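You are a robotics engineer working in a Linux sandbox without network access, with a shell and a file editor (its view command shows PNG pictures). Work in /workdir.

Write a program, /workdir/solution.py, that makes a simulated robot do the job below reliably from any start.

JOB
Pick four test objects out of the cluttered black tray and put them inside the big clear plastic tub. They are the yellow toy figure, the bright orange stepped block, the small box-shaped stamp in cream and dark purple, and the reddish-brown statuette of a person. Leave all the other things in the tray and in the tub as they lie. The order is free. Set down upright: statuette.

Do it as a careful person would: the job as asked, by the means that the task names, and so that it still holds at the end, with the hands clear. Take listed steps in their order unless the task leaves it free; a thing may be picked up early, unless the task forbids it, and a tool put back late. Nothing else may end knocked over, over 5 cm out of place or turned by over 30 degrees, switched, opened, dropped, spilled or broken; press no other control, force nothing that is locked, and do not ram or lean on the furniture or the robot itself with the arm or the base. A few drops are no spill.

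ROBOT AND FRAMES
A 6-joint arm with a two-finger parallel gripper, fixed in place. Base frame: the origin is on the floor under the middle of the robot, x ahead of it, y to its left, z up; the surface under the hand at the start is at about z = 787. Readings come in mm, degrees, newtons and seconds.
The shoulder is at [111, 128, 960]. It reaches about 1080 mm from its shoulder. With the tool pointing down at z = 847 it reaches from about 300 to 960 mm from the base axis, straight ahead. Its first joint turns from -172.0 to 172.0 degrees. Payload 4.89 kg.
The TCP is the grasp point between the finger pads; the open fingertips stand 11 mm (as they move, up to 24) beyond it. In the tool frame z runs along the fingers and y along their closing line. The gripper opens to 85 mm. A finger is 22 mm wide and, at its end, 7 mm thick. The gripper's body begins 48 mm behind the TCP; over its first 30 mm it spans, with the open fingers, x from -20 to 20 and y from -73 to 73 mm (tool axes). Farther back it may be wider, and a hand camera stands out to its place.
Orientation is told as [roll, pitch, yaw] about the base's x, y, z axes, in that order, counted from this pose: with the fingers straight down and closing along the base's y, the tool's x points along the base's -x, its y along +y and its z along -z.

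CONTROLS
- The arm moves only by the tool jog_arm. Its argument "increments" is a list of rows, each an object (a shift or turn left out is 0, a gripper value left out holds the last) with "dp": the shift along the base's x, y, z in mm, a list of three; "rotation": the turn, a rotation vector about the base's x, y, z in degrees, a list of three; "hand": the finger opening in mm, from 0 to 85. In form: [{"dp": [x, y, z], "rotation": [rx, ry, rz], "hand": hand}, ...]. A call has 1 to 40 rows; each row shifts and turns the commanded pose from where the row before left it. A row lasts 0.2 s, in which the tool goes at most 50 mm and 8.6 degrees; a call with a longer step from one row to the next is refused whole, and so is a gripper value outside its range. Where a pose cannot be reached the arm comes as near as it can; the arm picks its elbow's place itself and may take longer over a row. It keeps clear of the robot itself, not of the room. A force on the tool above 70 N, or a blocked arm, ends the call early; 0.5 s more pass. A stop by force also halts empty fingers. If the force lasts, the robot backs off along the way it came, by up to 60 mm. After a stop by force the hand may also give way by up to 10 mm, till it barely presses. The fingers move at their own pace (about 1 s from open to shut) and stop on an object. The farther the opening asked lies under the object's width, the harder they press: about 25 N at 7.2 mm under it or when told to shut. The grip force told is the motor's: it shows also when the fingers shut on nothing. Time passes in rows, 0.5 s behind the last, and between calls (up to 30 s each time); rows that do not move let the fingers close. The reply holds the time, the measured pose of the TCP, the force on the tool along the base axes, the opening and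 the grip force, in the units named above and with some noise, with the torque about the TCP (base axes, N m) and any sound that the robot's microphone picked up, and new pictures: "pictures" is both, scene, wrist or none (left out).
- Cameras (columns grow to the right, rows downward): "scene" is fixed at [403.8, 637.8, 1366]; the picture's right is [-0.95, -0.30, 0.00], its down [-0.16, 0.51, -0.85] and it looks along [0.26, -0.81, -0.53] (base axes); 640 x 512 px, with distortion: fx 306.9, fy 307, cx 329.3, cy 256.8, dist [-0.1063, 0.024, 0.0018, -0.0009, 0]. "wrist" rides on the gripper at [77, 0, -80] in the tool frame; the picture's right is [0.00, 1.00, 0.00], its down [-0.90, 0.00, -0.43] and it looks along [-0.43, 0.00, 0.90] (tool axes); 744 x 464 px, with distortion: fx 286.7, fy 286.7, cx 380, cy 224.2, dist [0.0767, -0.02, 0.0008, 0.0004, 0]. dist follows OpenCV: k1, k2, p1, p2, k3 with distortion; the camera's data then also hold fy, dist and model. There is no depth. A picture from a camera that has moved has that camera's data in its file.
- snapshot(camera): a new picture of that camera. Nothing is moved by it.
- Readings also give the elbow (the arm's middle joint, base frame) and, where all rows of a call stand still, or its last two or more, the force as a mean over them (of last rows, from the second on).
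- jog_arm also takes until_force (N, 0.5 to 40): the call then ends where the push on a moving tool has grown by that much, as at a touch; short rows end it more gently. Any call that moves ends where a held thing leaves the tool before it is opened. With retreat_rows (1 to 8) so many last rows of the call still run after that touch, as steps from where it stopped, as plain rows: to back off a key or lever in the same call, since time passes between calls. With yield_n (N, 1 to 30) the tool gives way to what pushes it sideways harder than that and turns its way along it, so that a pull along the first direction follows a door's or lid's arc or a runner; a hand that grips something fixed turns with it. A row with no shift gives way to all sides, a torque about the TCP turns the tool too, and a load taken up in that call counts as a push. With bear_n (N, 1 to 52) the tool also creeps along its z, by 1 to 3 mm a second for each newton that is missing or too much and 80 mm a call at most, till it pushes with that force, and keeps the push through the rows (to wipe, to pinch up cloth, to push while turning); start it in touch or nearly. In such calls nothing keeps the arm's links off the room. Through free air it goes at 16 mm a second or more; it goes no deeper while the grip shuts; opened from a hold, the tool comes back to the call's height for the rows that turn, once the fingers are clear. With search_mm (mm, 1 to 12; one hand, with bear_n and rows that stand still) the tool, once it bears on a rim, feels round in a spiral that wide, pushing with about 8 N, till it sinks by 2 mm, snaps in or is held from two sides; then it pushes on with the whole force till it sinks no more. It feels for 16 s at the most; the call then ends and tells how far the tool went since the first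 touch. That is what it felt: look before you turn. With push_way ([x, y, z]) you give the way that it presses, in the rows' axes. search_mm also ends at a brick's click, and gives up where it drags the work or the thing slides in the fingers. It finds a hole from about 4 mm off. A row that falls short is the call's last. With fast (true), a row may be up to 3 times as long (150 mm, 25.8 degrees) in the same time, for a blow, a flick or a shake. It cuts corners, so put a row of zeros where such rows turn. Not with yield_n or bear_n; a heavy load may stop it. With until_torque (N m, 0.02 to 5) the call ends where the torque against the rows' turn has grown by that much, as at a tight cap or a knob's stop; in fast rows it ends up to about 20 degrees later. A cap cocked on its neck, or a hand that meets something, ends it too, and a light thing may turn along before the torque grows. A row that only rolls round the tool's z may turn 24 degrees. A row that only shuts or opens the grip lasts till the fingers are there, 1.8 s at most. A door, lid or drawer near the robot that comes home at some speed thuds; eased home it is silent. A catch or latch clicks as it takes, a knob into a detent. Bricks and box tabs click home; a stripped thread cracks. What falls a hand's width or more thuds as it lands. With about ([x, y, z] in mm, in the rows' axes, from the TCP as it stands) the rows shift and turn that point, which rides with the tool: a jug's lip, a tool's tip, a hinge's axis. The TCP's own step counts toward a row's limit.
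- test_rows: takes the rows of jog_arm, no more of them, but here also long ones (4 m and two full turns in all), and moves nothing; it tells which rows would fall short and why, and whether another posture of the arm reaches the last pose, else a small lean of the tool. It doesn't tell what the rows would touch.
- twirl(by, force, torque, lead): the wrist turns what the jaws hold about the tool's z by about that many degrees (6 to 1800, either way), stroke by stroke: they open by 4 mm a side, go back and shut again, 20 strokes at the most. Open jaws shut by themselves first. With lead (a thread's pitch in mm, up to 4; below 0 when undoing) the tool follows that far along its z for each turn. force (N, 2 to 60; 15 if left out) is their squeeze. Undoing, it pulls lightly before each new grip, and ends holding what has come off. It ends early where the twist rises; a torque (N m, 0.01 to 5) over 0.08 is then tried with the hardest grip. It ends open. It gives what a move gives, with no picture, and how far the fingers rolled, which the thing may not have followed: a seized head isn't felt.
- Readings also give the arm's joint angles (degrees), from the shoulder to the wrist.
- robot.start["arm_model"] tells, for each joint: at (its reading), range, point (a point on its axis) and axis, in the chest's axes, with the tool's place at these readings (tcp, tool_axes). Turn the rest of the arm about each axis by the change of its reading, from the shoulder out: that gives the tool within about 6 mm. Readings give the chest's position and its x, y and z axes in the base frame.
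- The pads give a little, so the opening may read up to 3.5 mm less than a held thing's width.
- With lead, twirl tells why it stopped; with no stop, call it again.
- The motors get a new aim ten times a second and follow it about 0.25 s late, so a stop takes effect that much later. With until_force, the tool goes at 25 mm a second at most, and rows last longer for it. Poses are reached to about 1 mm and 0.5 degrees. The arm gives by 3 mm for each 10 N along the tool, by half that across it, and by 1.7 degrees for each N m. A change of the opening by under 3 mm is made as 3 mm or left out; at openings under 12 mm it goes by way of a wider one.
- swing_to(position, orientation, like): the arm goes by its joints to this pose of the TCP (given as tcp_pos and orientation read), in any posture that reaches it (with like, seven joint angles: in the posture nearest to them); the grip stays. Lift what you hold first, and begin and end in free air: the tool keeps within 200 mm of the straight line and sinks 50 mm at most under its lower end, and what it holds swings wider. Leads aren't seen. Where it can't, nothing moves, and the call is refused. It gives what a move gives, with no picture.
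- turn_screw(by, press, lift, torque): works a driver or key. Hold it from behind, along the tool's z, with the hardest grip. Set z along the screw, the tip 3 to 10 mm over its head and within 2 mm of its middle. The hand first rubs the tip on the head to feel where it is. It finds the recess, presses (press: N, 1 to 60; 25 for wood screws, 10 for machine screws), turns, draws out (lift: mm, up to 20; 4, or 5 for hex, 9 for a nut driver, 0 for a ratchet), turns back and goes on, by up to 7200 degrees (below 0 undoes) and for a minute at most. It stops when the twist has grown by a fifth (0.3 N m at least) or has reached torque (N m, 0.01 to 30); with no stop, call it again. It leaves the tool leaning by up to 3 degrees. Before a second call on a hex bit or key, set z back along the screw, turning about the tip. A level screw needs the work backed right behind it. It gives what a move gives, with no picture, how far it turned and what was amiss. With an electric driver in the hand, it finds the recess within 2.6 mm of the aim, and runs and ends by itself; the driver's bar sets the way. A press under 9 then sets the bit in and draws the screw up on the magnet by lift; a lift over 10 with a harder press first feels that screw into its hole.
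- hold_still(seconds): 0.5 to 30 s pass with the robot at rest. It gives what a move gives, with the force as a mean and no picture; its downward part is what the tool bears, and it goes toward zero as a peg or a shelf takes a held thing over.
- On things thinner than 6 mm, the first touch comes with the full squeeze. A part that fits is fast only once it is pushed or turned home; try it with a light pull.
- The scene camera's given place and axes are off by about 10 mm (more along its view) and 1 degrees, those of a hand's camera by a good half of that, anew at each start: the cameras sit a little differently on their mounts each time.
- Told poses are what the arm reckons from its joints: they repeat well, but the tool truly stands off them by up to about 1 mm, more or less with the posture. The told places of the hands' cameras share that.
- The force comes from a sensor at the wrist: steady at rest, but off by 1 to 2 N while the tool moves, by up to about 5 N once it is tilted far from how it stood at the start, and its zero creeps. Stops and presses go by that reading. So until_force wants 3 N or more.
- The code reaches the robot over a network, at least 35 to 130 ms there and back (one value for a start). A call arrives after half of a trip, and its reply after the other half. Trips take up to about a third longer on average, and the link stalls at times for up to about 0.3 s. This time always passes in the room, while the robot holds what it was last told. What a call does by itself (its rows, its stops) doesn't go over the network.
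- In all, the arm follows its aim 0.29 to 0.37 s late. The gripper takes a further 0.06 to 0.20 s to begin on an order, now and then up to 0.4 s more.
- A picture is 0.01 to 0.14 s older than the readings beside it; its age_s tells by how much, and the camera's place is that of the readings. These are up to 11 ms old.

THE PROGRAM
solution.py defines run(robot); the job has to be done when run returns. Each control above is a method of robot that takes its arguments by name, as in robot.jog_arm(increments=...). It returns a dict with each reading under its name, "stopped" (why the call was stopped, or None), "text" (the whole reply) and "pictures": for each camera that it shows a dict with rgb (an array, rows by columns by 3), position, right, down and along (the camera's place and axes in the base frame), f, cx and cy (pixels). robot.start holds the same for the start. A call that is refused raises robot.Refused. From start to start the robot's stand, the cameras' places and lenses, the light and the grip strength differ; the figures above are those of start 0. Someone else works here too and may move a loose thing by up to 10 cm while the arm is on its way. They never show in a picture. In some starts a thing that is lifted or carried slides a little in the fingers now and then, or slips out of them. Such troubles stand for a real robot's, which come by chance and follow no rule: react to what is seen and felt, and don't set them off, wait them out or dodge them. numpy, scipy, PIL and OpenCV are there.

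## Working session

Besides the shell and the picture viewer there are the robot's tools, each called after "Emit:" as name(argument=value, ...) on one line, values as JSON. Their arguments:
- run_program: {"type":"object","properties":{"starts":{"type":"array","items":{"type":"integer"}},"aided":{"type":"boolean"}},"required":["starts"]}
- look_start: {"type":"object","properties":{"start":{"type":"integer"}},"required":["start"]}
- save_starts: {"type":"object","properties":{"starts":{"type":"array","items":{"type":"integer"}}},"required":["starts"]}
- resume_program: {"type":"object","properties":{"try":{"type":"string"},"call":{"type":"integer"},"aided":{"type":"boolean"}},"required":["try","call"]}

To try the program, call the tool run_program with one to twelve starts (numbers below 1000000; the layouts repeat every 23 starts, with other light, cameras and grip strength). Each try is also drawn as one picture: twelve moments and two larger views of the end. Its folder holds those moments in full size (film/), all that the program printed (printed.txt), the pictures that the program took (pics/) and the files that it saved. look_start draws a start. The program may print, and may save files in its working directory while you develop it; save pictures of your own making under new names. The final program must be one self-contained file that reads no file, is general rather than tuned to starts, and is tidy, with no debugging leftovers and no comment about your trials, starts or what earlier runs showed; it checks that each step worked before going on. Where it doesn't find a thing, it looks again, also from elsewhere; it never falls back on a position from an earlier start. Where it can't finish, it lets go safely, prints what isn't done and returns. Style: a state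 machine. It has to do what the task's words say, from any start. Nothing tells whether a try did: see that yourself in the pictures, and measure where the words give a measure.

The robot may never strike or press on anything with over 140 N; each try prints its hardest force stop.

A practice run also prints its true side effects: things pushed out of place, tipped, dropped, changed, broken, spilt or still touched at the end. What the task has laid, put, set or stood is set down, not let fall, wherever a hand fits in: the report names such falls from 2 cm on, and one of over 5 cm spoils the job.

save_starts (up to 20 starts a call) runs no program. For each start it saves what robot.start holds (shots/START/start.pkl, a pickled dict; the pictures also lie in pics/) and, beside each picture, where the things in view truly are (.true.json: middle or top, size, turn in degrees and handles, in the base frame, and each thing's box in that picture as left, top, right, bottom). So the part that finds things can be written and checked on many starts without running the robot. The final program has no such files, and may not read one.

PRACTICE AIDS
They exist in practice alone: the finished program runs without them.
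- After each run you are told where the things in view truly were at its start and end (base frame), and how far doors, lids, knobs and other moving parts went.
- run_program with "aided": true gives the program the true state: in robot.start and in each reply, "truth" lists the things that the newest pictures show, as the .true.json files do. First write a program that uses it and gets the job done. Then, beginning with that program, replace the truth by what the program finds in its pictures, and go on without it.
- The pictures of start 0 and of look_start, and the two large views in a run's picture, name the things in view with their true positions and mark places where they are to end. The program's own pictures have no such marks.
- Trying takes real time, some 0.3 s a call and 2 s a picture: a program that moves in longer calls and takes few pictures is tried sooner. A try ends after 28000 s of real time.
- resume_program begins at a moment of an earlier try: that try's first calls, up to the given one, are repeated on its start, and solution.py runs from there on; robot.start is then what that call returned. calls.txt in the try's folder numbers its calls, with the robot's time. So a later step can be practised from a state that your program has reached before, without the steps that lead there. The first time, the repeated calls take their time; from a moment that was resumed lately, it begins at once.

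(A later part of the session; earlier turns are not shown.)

View /workdir/runs/003_start2/film.png

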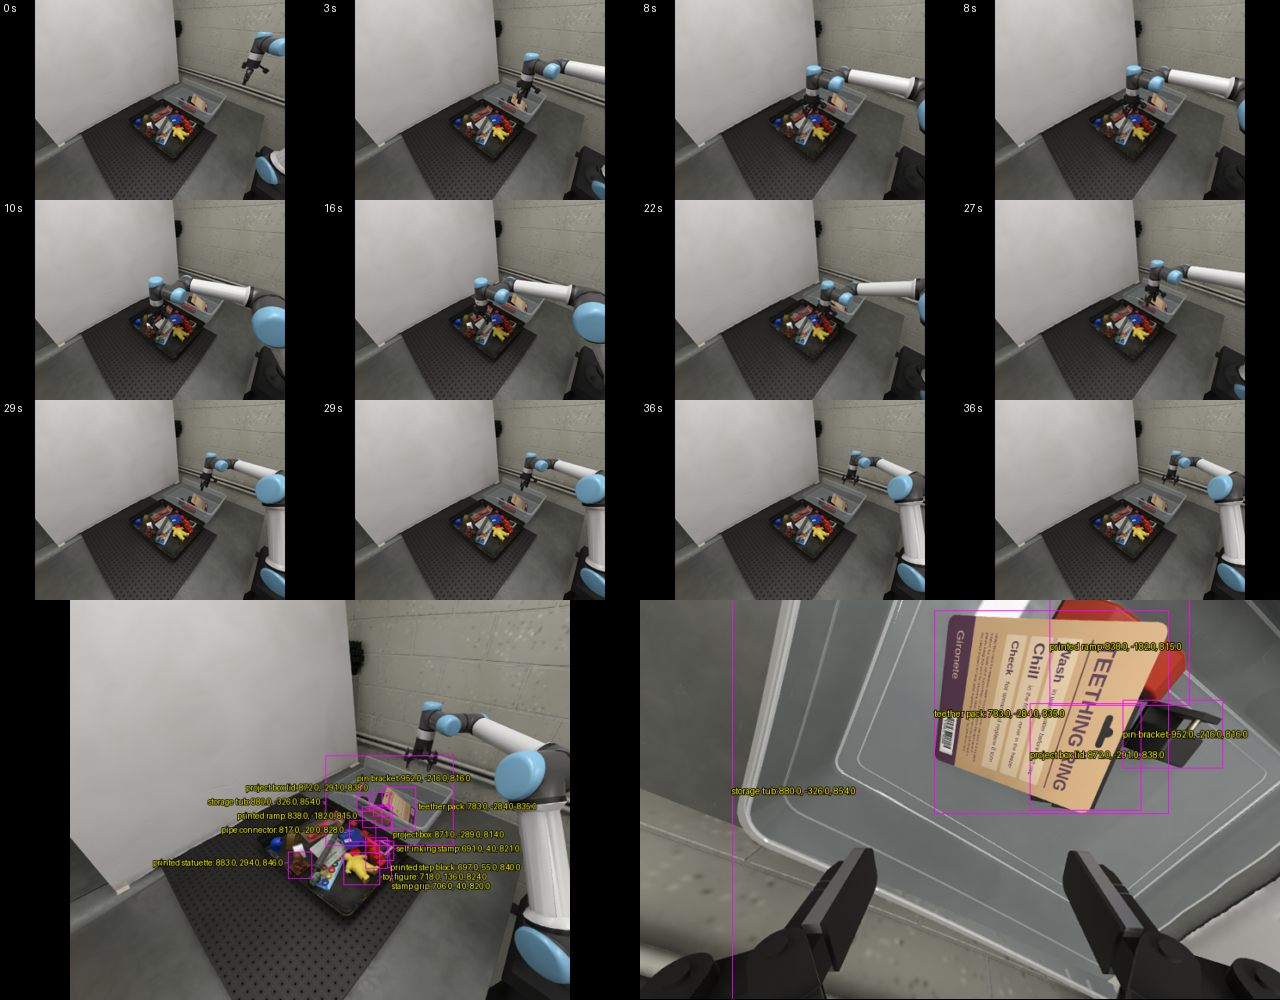

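```bash
cd /workdir; cat > dev/mont.py <<'E'
import sys,cv2,numpy as np
def mont(files,out,cols=2,scale=1.0):
    ims=[]
    for f in files:
        im=cv2.imread(f) if isinstance(f,str) else f.copy()
        if isinstance(f,str): cv2.putText(im,f.split('/')[-1][:-4],(5,15),0,.5,(0,255,255),1)
        ims.append(im)
    h=max(i.shape[0] for i in ims);w=max(i.shape[1] for i in ims)
    ims=[cv2.copyMakeBorder(i,0,h-i.shape[0],0,w-i.shape[1],0) for i in ims]
    while len(ims)%cols: ims.append(np.zeros_like(ims[0]))
    m=np.vstack([np.hstack(ims[i:i+cols]) for i in range(0,len(ims),cols)])
    if scale!=1: m=cv2.resize(m,None,fx=scale,fy=scale,interpolation=cv2.INTER_CUBIC if scale>1 else cv2.INTER_AREA)
    cv2.imwrite(out,m)
if __name__=='__main__':
    mont(sys.argv[4:],sys.argv[1],int(sys.argv[2]),float(sys.argv[3]))
E
P=runs/003_start2/pics; python3 dev/mont.py dev/t.png 2 1.3 $P/{004,008,011,013,015,017}_wrist.png;  python3 dev/mont.py dev/t2.png 2 1.3 $P/{019,021,024,026,031,035}_wrist.png
python3 - <<'E'
import pickle
L=pickle.load(open('/workdir/runs/003_start2/log.pkl','rb'))
T={}
for r in L:
    for t in r.get('truth',[]): T[t['name']]=t
for t in T.values(): print(t)
E
```

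```text
{'name': 'toy figure', 'centre': [718.0, 136.0, 824.0], 'size': [119.0, 143.0, 42.0], 'yaw': -93.0, 'tilt': 0, 'foot_top_z': [803.0, 844.0]}
{'name': 'printed step block', 'centre': [697.0, 55.0, 840.0], 'size': [33.0, 98.0, 75.0], 'yaw': -94.0, 'tilt': 0, 'foot_top_z': [803.0, 878.0]}
{'name': 'self-inking stamp', 'centre': [691.0, 4.0, 821.0], 'size': [60.0, 36.0, 66.0], 'yaw': 89.0, 'tilt': 92, 'foot_top_z': [802.0, 840.0]}
{'name': 'printed statuette', 'centre': [883.0, 294.0, 846.0], 'size': [69.0, 57.0, 87.0], 'yaw': -90.0, 'tilt': 0, 'foot_top_z': [803.0, 890.0]}
{'name': 'stamp grip', 'centre': [706.0, 4.0, 820.0], 'handles': [[737.0, 3.0, 819.0]], 'moves': 'slides', 'axis': [-1.0, 0.01, 0.04], 'now': -0.0, 'shut_open': [0.0, 11.0]}
{'name': 'round tape measure', 'centre': [768.0, 91.0, 815.0], 'size': [45.0, 45.0, 24.0], 'yaw': -90.0, 'tilt': 0, 'foot_top_z': [803.0, 827.0]}
{'name': 'pipe connector', 'centre': [817.0, -20.0, 828.0], 'size': [36.0, 136.0, 49.0], 'yaw': -90.0, 'tilt': 0, 'foot_top_z': [803.0, 852.0]}
{'name': 'wall hook pack', 'centre': [820.0, 49.0, 821.0], 'size': [92.0, 110.0, 36.0], 'yaw': -119.0, 'tilt': 0, 'foot_top_z': [803.0, 838.0]}
{'name': 'picking tray', 'centre': [850.0, 141.0, 831.0], 'size': [432.0, 507.0, 62.0], 'yaw': -90.0, 'tilt': 0, 'foot_top_z': [800.0, 862.0]}
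{'name': 'dish brush', 'centre': [831.0, 202.0, 841.0], 'size': [262.0, 141.0, 38.0], 'yaw': -71.0, 'tilt': 17, 'foot_top_z': [796.0, 886.0]}
{'name': 'magnet pack', 'centre': [803.0, 204.0, 809.0], 'size': [203.0, 78.0, 12.0], 'yaw': -70.0, 'tilt': 0, 'foot_top_z': [803.0, 815.0]}
{'name': 'printed ramp', 'centre': [838.0, -182.0, 815.0], 'size': [44.0, 150.0, 50.0], 'yaw': -87.0, 'tilt': 0, 'foot_top_z': [790.0, 840.0]}
{'name': 'felt pad box', 'centre': [883.0, 174.0, 817.0], 'size': [100.0, 42.0, 28.0], 'yaw': -71.0, 'tilt': 0, 'foot_top_z': [803.0, 831.0]}
{'name': 'teether pack', 'centre': [783.0, -284.0, 835.0], 'size': [163.0, 203.0, 29.0], 'yaw': -68.0, 'tilt': 33, 'foot_top_z': [767.0, 903.0]}
{'name': 'screwdriver pack', 'centre': [977.0, 63.0, 828.0], 'size': [211.0, 76.0, 49.0], 'yaw': -99.0, 'tilt': 0, 'foot_top_z': [803.0, 852.0]}
{'name': 'project box lid', 'centre': [872.0, -291.0, 838.0], 'size': [135.0, 85.0, 8.0], 'yaw': -68.0, 'tilt': 0, 'foot_top_z': [834.0, 842.0]}
{'name': 'wedge block', 'centre': [935.0, 250.0, 824.0], 'size': [42.0, 47.0, 43.0], 'yaw': -110.0, 'tilt': 0, 'foot_top_z': [803.0, 846.0]}
{'name': 'bearing housing', 'centre': [1002.0, 223.0, 840.0], 'size': [40.0, 86.0, 74.0], 'yaw': 25.0, 'tilt': 0, 'foot_top_z': [803.0, 876.0]}
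{'name': 'empty blister', 'centre': [975.0, 333.0, 840.0], 'size': [13.0, 85.0, 78.0], 'yaw': -90.0, 'tilt': 31, 'foot_top_z': [803.0, 877.0]}
{'name': 'pipe elbow', 'centre': [1038.0, 293.0, 833.0], 'size': [50.0, 41.0, 60.0], 'yaw': -142.0, 'tilt': 0, 'foot_top_z': [803.0, 863.0]}
{'name': 'storage tub', 'centre': [880.0, -326.0, 854.0], 'size': [443.0, 597.0, 133.0], 'yaw': -90.0, 'tilt': 0, 'foot_top_z': [787.0, 920.0]}
{'name': 'project box', 'centre': [871.0, -289.0, 814.0], 'size': [130.0, 85.0, 48.0], 'yaw': -68.0, 'tilt': 0, 'foot_top_z': [790.0, 838.0]}
{'name': 'pin bracket', 'centre': [952.0, -216.0, 816.0], 'size': [60.0, 50.0, 52.0], 'yaw': -78.0, 'tilt': 0, 'foot_top_z': [790.0, 842.0]}
```

View /workdir/dev/t.png

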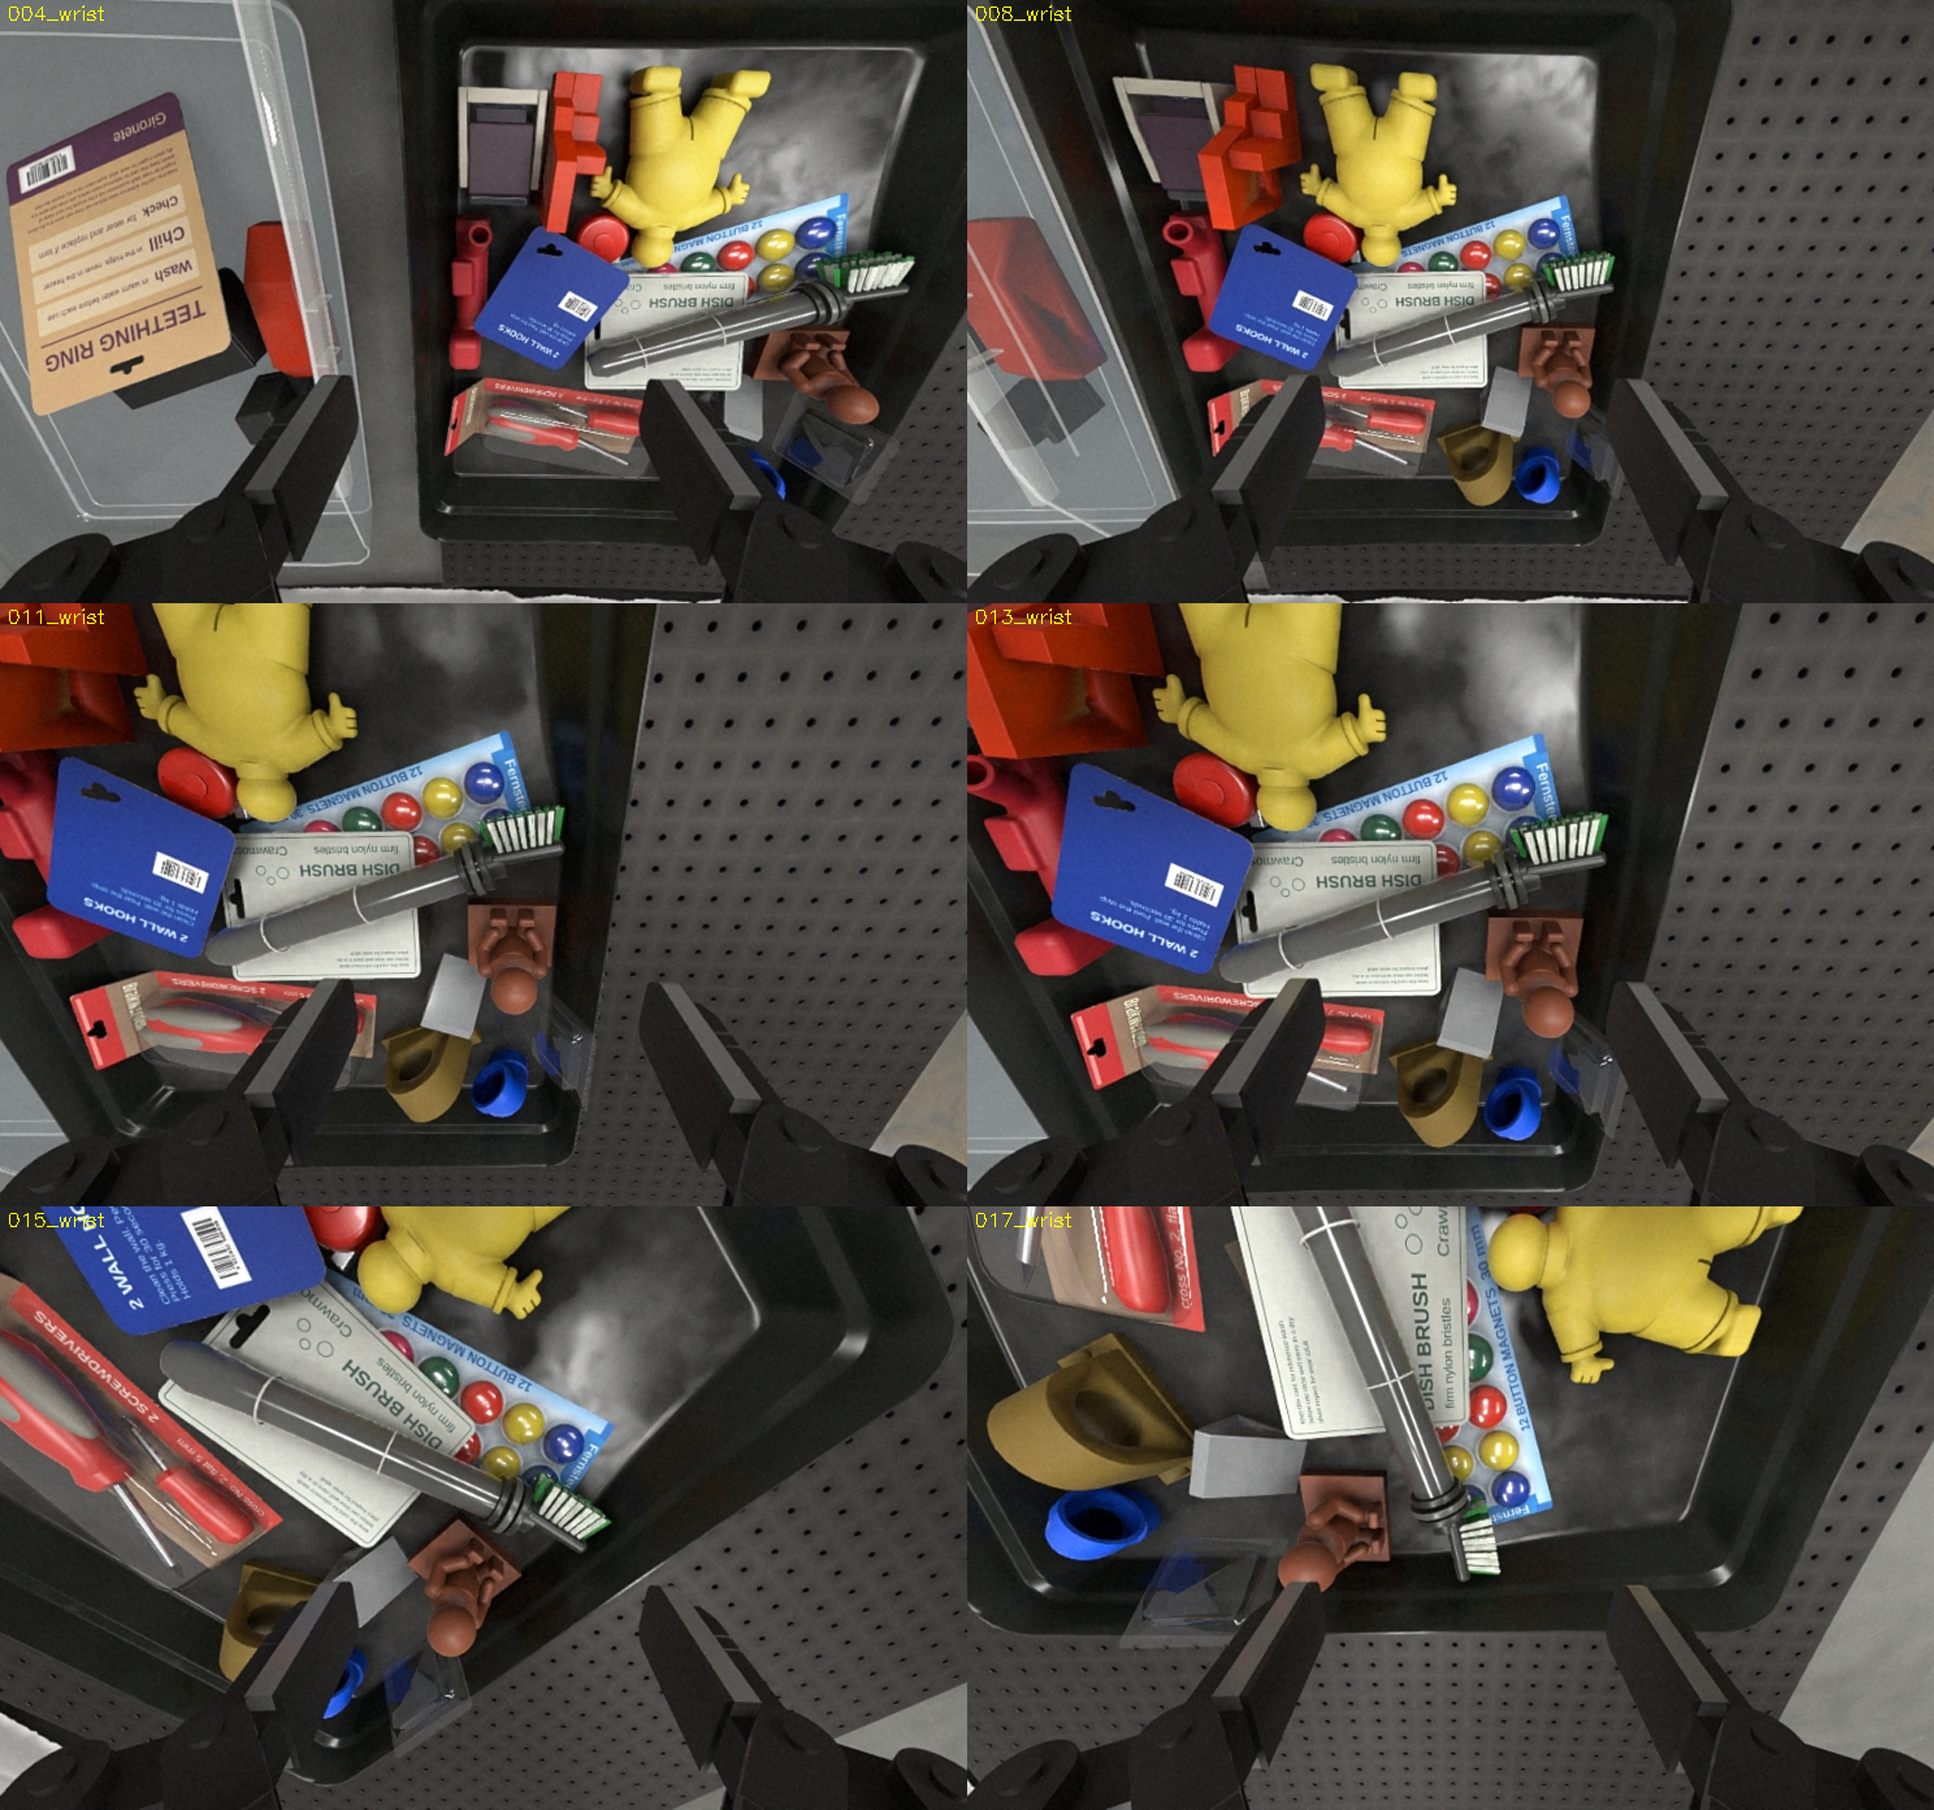

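View /workdir/dev/t2.png

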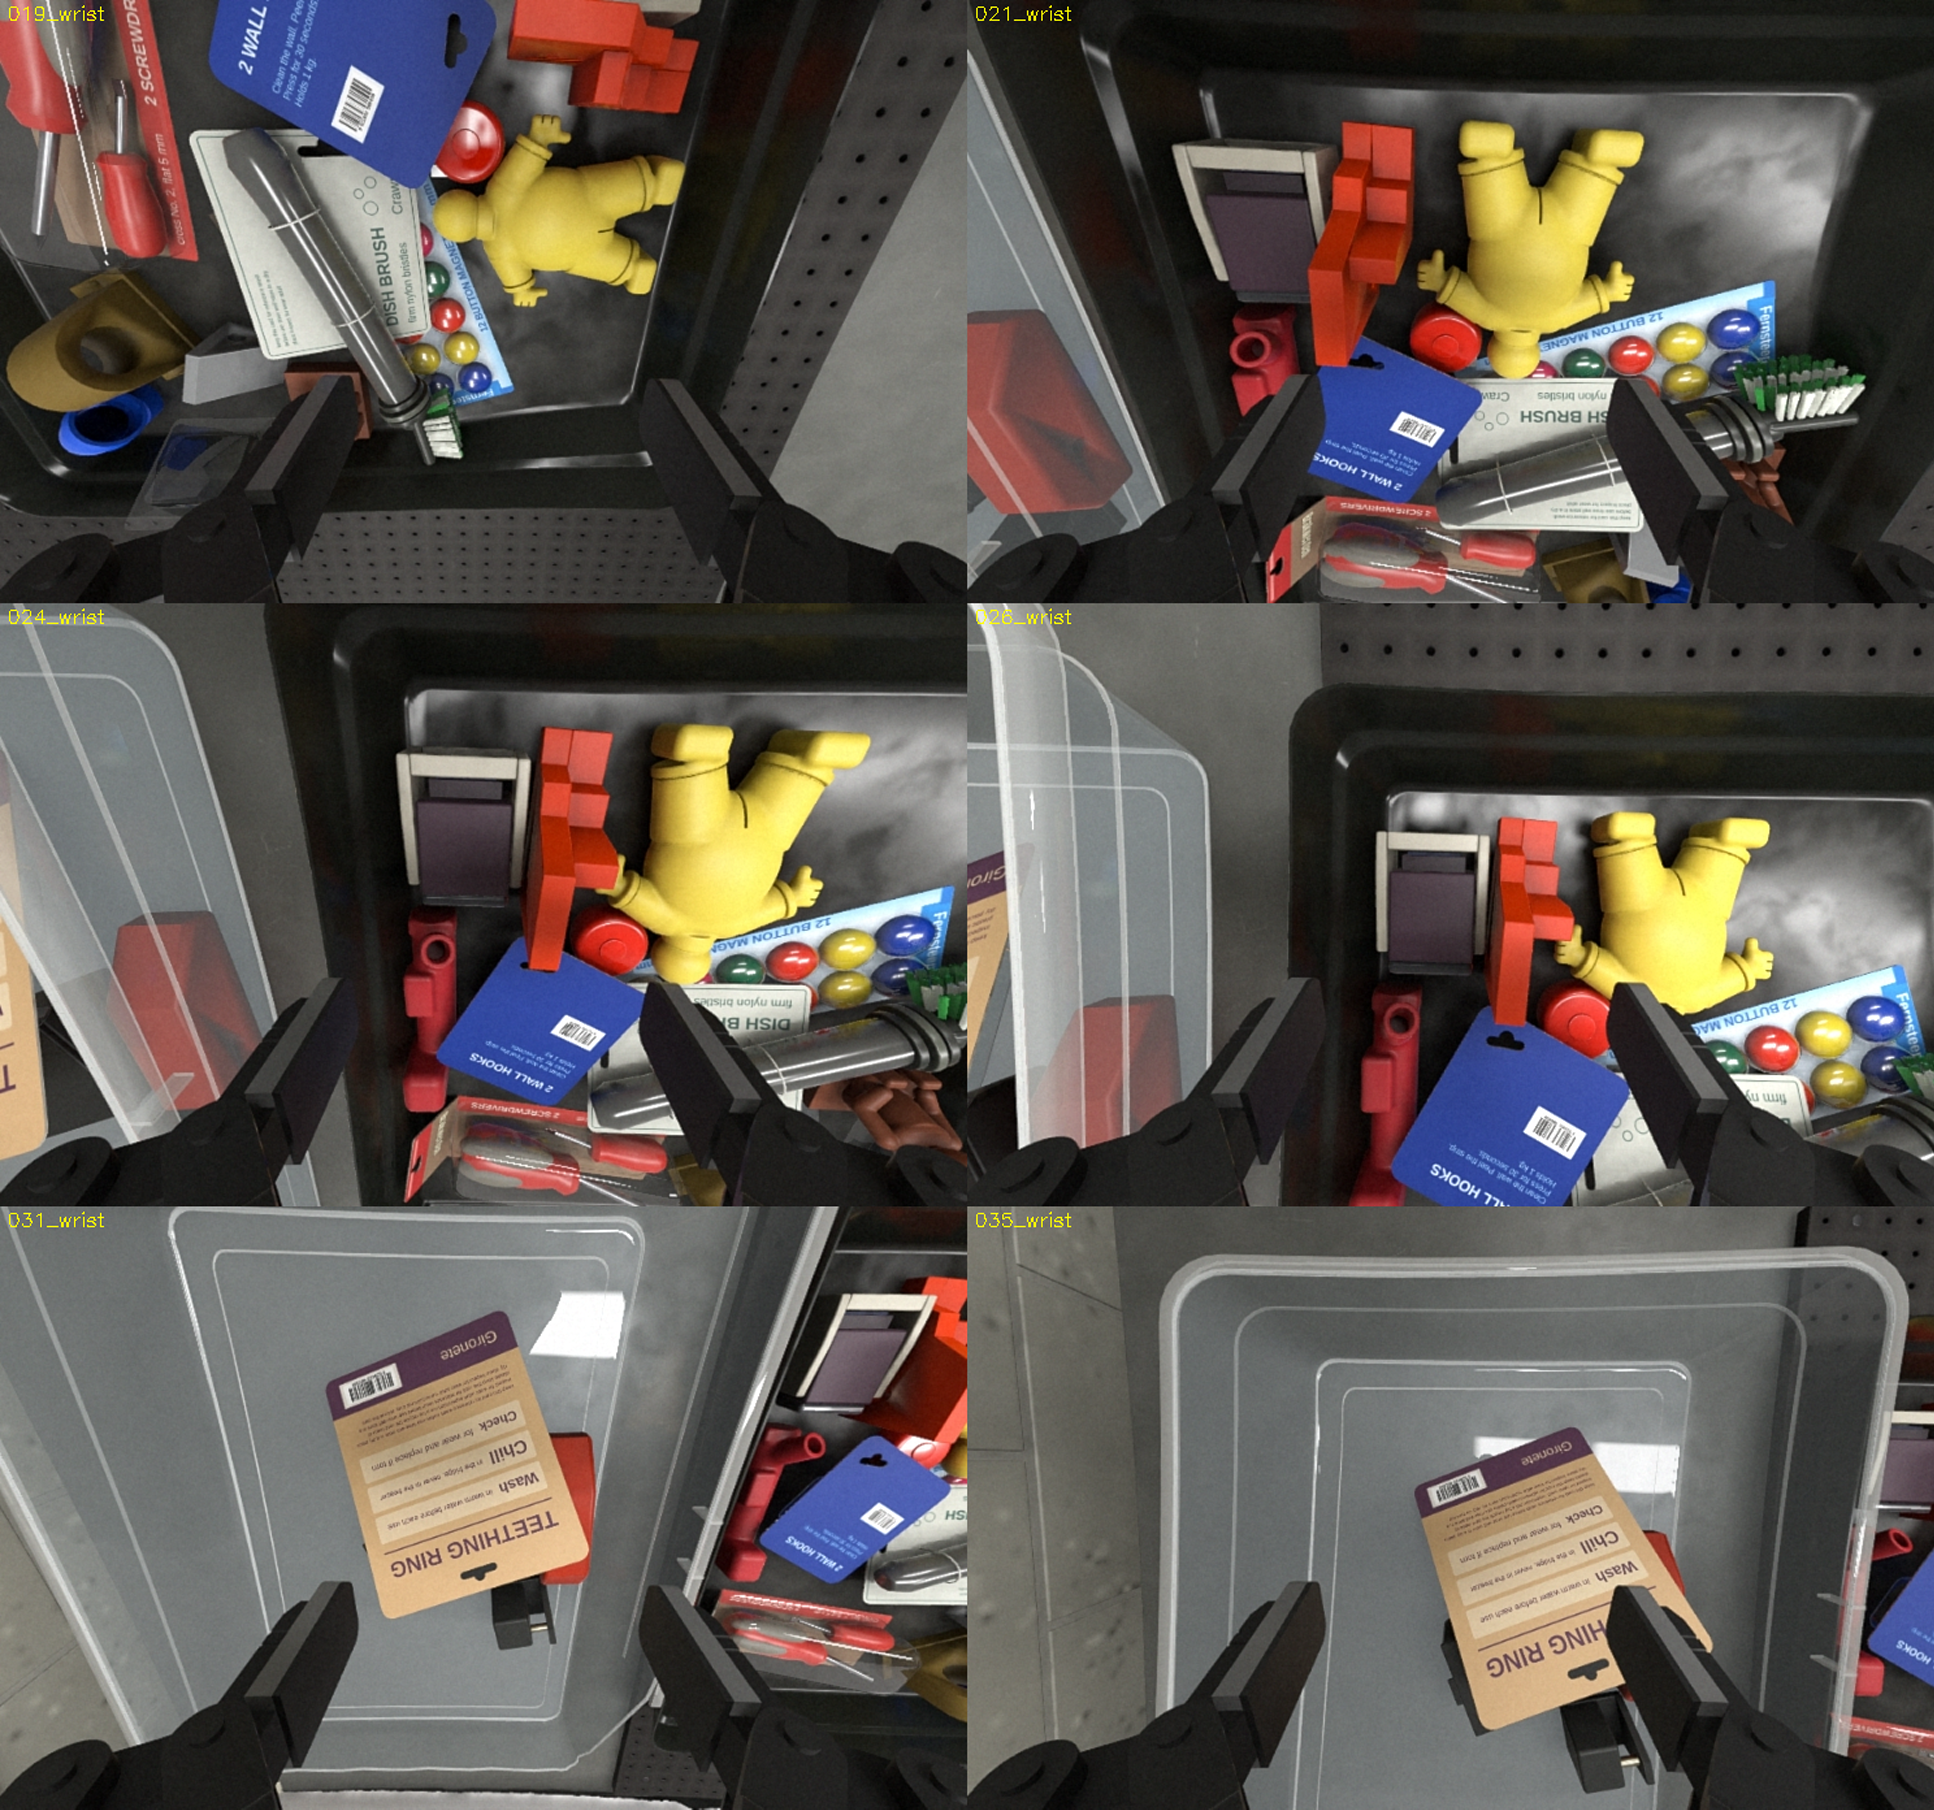

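```bash
cd /workdir; cat > dev/c1.py <<'E'
import pickle,numpy as np
from scipy.spatial.transform import Rotation as Rot
np.set_printoptions(precision=3,suppress=True,linewidth=150)
R0=np.diag([-1.,1,-1])
def rot_of(o): return Rot.from_euler('xyz',o,degrees=True).as_matrix()@R0
L=pickle.load(open('/workdir/runs/003_start2/log.pkl','rb'))
for r in L:
    p=r['pictures']['wrist'];R=rot_of(r['orientation'])
    Rc=np.array([p['right'],p['down'],p['along']]).T
    print(R.T@(p['position']-r['tcp_pos']),Rot.from_matrix(R.T@Rc).as_rotvec(degrees=True),p['age_s'],r['joint angles'])
print(L[3].keys())
E
python3 dev/c1.py
```

```text
[ 75.859   0.325 -81.433] [-19.992 -19.988  88.405] 0.037 [-46.5, -4.8, 0.0, 83.5, 78.7, 90.0, -46.4]
[ 75.958   0.067 -81.733] [-19.965 -20.032  88.371] 0.032 [-13.2, 11.3, 0.0, 83.7, 95.1, 90.0, -13.1]
[ 75.959   0.567 -81.633] [-19.96  -20.017  88.375] 0.035 [-11.1, 26.3, 0.0, 71.0, 97.3, 90.0, -11.1]
[ 76.083   0.571 -81.334] [-19.943 -20.073  88.391] 0.052 [-2.8, 27.4, 0.0, 69.0, 96.2, 89.9, -3.2]
[ 75.928   0.51  -81.303] [-20.022 -20.119  88.416] 0.025 [5.3, 30.6, 0.0, 64.4, 94.7, 89.9, 5.5]
[ 75.776   0.092 -81.398] [-19.985 -20.02   88.412] 0.031 [11.0, 42.7, 0.0, 51.9, 94.9, 90.1, 11.2]
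[ 75.976   0.191 -81.499] [-20.013 -20.035  88.394] 0.047 [8.1, 40.8, 0.0, 58.0, 99.0, 90.1, 8.2]
[ 76.096  -0.753 -81.535] [-19.914 -20.036  88.436] 0.022 [8.1, 41.1, 0.0, 57.4, 98.3, 90.1, -37.3]
[ 76.825  -1.333 -81.399] [-19.974 -19.99   88.358] 0.039 [8.1, 41.1, 0.0, 57.4, 98.5, 90.3, -81.9]
[ 76.731  -1.135 -81.438] [-19.932 -19.984  88.368] 0.043 [1.2, 30.4, 0.0, 75.0, 105.5, 89.6, -88.7]
[ 76.085   0.126 -81.435] [-20.02  -20.096  88.421] 0.049 [-3.1, 27.2, 0.0, 86.1, 113.2, 89.7, -3.1]
[ 76.016   0.558 -81.567] [-19.972 -20.037  88.362] 0.045 [-9.9, 26.2, 0.0, 87.8, 114.2, 90.1, -10.0]
[ 76.508   0.234 -81.388] [-20.007 -20.034  88.448] 0.039 [-8.8, 37.2, 0.0, 67.0, 84.3, 93.1, -8.3]
[ 75.958   0.233 -81.233] [-20.049 -20.034  88.427] 0.022 [-10.0, 22.1, 0.0, 77.1, 99.3, 89.9, -10.1]
[ 76.158   0.233 -81.333] [-19.991 -20.019  88.418] 0.04 [-30.4, 32.8, 0.0, 60.9, 93.8, 89.9, -30.5]
[ 75.964   0.436 -81.733] [-19.924 -20.028  88.339] 0.027 [-36.9, 39.3, 0.0, 50.2, 89.6, 90.0, -36.5]
[ 76.728   0.335 -81.578] [-20.048 -20.06   88.453] 0.047 [-33.5, 63.5, 0.0, 3.1, 49.8, 100.9, -31.9]
[ 76.626   0.956 -81.363] [-20.063 -19.975  88.403] 0.032 [-37.0, 40.0, 0.0, 48.9, 88.6, 89.5, 22.8]
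dict_keys(['stopped', 'text', 'clock', 'tcp_pos', 'orientation', 'contact_force', 'mean force', 'moment', 'finger_gap', 'grip_force', 'joint angles', 'elbow', "joints allow a turn about the tool's z of", 'chest position', 'chest axes', 'truth', 'pictures'])
```

```bash
cd /workdir; cat > dev/lib0.py <<'E'
import pickle,numpy as np,cv2,time
from scipy.spatial.transform import Rotation as Rot
from scipy.optimize import least_squares
np.set_printoptions(precision=3,suppress=True,linewidth=150)
R0=np.diag([-1.,1,-1])
def rot_of(o): return Rot.from_euler('xyz',o,degrees=True).as_matrix()@R0
class View:
    def __init__(s,p):
        s.rgb=p['rgb'];s.p0=np.array(p['position'],float)
        M=np.array([p['right'],p['down'],p['along']],float).T
        u,_,vt=np.linalg.svd(M);s.R0=u@vt
        s.K=np.array([[p['f'],0,p['cx']],[0,p.get('fy',p['f']),p['cy']],[0,0,1.]]);s.dist=np.array(p.get('dist',np.zeros(5)),float)
        s.set(np.zeros(6))
    def set(s,c):
        s.R=s.R0@Rot.from_rotvec(c[:3],degrees=True).as_matrix();s.p=s.p0+s.R0@c[3:6]
    def norm(s,uv): return cv2.undistortPoints(np.asarray(uv,np.float64).reshape(-1,1,2),s.K,s.dist).reshape(-1,2)
    def ray(s,uv):
        n=s.norm(uv);d=np.c_[n,np.ones(len(n))]@s.R.T;return d/np.linalg.norm(d,axis=1,keepdims=True)
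    def proj(s,X):
        c=(np.asarray(X)-s.p)@s.R;z=np.maximum(c[...,2],1e-3);x=c[...,0]/z;y=c[...,1]/z
        k1,k2,p1,p2,k3=s.dist;r=np.minimum(x*x+y*y,3.0);g=1+r*(k1+r*(k2+r*k3))
        return np.stack([(x*g+2*p1*x*y+p2*(r+2*x*x))*s.K[0,0]+s.K[0,2],(y*g+p1*(r+2*y*y)+2*p2*x*y)*s.K[1,1]+s.K[1,2]],-1)
    def onz(s,uv,z):
        d=s.ray(uv);return s.p+d*((z-s.p[2])/d[:,2])[:,None]
def tri(views,uvs):
    A=np.zeros((3,3));b=np.zeros(3)
    for v,uv in zip(views,uvs):
        d=v.ray([uv])[0];P=np.eye(3)-np.outer(d,d);A+=P;b+=P@v.p
    X=np.linalg.solve(A,b);return X,[np.linalg.norm(v.proj(X)-uv) for v,uv in zip(views,uvs)]
def calibrate(V,verbose=True):
    sift=cv2.SIFT_create(2500,contrastThreshold=0.02,enable_precise_upscale=True);F=[]
    for v in V:
        g=cv2.cvtColor(v.rgb,cv2.COLOR_RGB2GRAY)
        k,d=sift.detectAndCompute(g,None);uv=np.array([q.pt for q in k]);d=np.sqrt(d/d.sum(1,keepdims=True))
        keep=np.array([q.size<12 for q in k])
        n=v.norm(uv[keep]);F.append((np.c_[n,np.ones(len(n))],d[keep]))
    I=[];J=[];A=[];B=[]
    for i in range(len(V)):
        for j in range(i+1,len(V)):
            if np.linalg.norm(V[i].p0-V[j].p0)<20: continue
            S=F[i][1]@F[j][1].T
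            b=S.argmax(1);s=np.partition(S,-2,axis=1)[:,-2:]
            d=np.sqrt(np.maximum(2-2*s,0));ok=(d[:,1]<0.75*d[:,0])&(S.argmax(0)[b]==np.arange(len(b)))
            a=F[i][0][ok];bb=F[j][0][b[ok]]
            mv=np.linalg.norm(a-bb,axis=1)>0.02
            I+=[i]*mv.sum();J+=[j]*mv.sum();A.append(a[mv]);B.append(bb[mv])
    I=np.array(I);J=np.array(J);A=np.vstack(A);B=np.vstack(B)
    R0s=np.array([v.R0 for v in V]);P0=np.array([v.p0 for v in V])
    def res(c,sel):
        R=R0s@Rot.from_rotvec(c[:3],degrees=True).as_matrix();P=P0+R0s@c[3:6]
        i,j=I[sel],J[sel]
        a=np.einsum('nij,nj->ni',R[i],A[sel]);b=np.einsum('nij,nj->ni',R[j],B[sel]);t=P[j]-P[i]
        na=np.einsum('nij,ni->nj',R[i],np.cross(b,t));nb=np.einsum('nij,ni->nj',R[j],np.cross(t,a))
        e=np.sum(np.cross(t,a)*b,1)
        return 287*e/np.sqrt(np.sum(na[:,:2]**2+nb[:,:2]**2,1))
    c=np.zeros(6);al=np.ones(len(I),bool)
    for gate,sc in((20,3),(6,1),(2,.5),(1.2,.3)):
        sel=np.abs(res(c,al))<gate
        r=least_squares(lambda c:np.r_[res(c,sel),c[:3]/1*.3,c[3:]/10*.3],c,loss='cauchy',f_scale=sc);c=r.x
        if verbose:print(sel.sum(),len(sel),c,np.median(np.abs(r.fun)),np.sqrt(np.diag(np.linalg.inv(r.jac.T@r.jac)))*.4)
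    for v in V:v.set(c)
    return c
def load(run):
    L=pickle.load(open(f'/workdir/runs/{run}/log.pkl','rb'))
    return L,[View(r['pictures']['wrist']) for r in L if 'wrist' in r['pictures']]
E
cat > dev/c2.py <<'E'
from lib0 import *
L,V=load('003_start2')
t=time.time();c=calibrate(V);print(time.time()-t)
calibrate(V[::2]);calibrate(V[1::2])
for v in V:v.set(c)
pickle.dump(V,open('V3.pkl','wb'))
E
cd dev; python3 c2.py
```

```text
8056 9754 [ 0.153  0.559 -0.83  -2.889 -1.421  2.908] 0.25528391544592766 [0.006 0.005 0.003 0.028 0.043 0.07 ]
7517 9754 [ 0.148  0.577 -0.834 -2.98  -1.421  2.914] 0.2308953130048715 [0.007 0.006 0.003 0.033 0.05  0.079]
7187 9754 [ 0.153  0.582 -0.835 -3.002 -1.381  2.869] 0.21711926582765623 [0.009 0.007 0.004 0.04  0.061 0.094]
6895 9754 [ 0.155  0.586 -0.836 -3.018 -1.359  2.816] 0.20751830342763766 [0.01  0.009 0.004 0.049 0.074 0.114]
7.700872898101807
1397 1812 [ 0.197  0.558 -0.815 -2.771 -1.258  3.086] 0.2642462551008184 [0.014 0.01  0.007 0.057 0.08  0.115]
1270 1812 [ 0.161  0.594 -0.823 -3.066 -1.482  3.072] 0.22658680058854394 [0.016 0.012 0.008 0.068 0.092 0.13 ]
1218 1812 [ 0.159  0.595 -0.824 -3.102 -1.512  2.991] 0.217161768257241 [0.02  0.015 0.009 0.083 0.109 0.155]
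1171 1812 [ 0.163  0.596 -0.823 -3.112 -1.507  2.936] 0.20057713144374392 [0.025 0.018 0.011 0.102 0.133 0.191]
1927 2338 [ 0.211  0.553 -0.845 -2.813 -4.349  9.503] 0.2523290172752293 [0.013 0.011 0.005 0.063 1.471 3.043]
1823 2338 [ 0.199  0.54  -0.846 -2.737 -3.27   7.221] 0.23481520246623905 [0.015 0.013 0.006 0.072 1.667 3.451]
1744 2338 [ 0.192  0.546 -0.847 -2.772 -3.049  6.717] 0.21925314047882657 [0.018 0.016 0.007 0.087 1.99  4.121]
1670 2338 [ 0.188  0.556 -0.847 -2.831 -3.228  7.038] 0.2052032390009617 [0.022 0.02  0.008 0.106 2.424 5.024]
```

```bash
cd /workdir/dev; cat > sweep0.py <<'E'
from lib0 import *
from mont import mont
V=pickle.load(open('V3.pkl','rb'))
st=np.array([cv2.GaussianBlur(v.rgb,(5,5),0).astype(np.float32) for v in V])
m=(np.percentile(st.max(3),90,axis=0)<75)|(st.mean(3).std(0)<9)
m=cv2.dilate(cv2.morphologyEx(m.astype(np.uint8),cv2.MORPH_OPEN,np.ones((5,5))),np.ones((9,9)))>0
m[:270]=0
def ortho(v,X):
    uv=v.proj(X).astype(np.float32)
    im=cv2.remap(v.rgb,uv[...,0],uv[...,1],cv2.INTER_CUBIC)
    ok=cv2.remap((~m).astype(np.uint8),uv[...,0],uv[...,1],cv2.INTER_NEAREST)>0
    return im,ok
def grid(x0,x1,y0,y1,r,z):
    x,y=np.meshgrid(np.arange(x0,x1,r),np.arange(y0,y1,r),indexing='ij');return np.stack([x,y,np.full_like(x,z)],-1)
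def ticks(im,x0,y0,r,step):
    im=im.copy()
    for x in range(int(np.ceil(x0/step)*step),int(x0+im.shape[0]*r),step):
        i=int((x-x0)/r);cv2.putText(im,str(x),(0,i+4),0,.35,(0,255,255),1)
        for y in range(int(np.ceil(y0/step)*step),int(y0+im.shape[1]*r),step):
            j=int((y-y0)/r);cv2.circle(im,(j,i),1,(0,255,0),-1);cv2.putText(im,str(y),(j-10,10),0,.35,(0,255,255),1)
    return im
if __name__=='__main__':
    out=[]
    for k,z in((14,790),(15,790),(16,790),(16,920)):
        im,ok=ortho(V[k],grid(550,1230,-600,-60,.8,float(z)));out.append(ticks(im[...,::-1],550,-600,.8,50))
    mont(out,'t.png',2)
    out=[]
    for k,z in((11,803),(12,803),(11,838),(12,838),(11,878),(12,878)):
        im,ok=ortho(V[k],grid(620,800,-50,130,.3,float(z)));out.append(ticks(im[...,::-1],620,-50,.3,20))
    mont(out,'t2.png',2)
E
python3 sweep0.py
```

```text
(no output)
```

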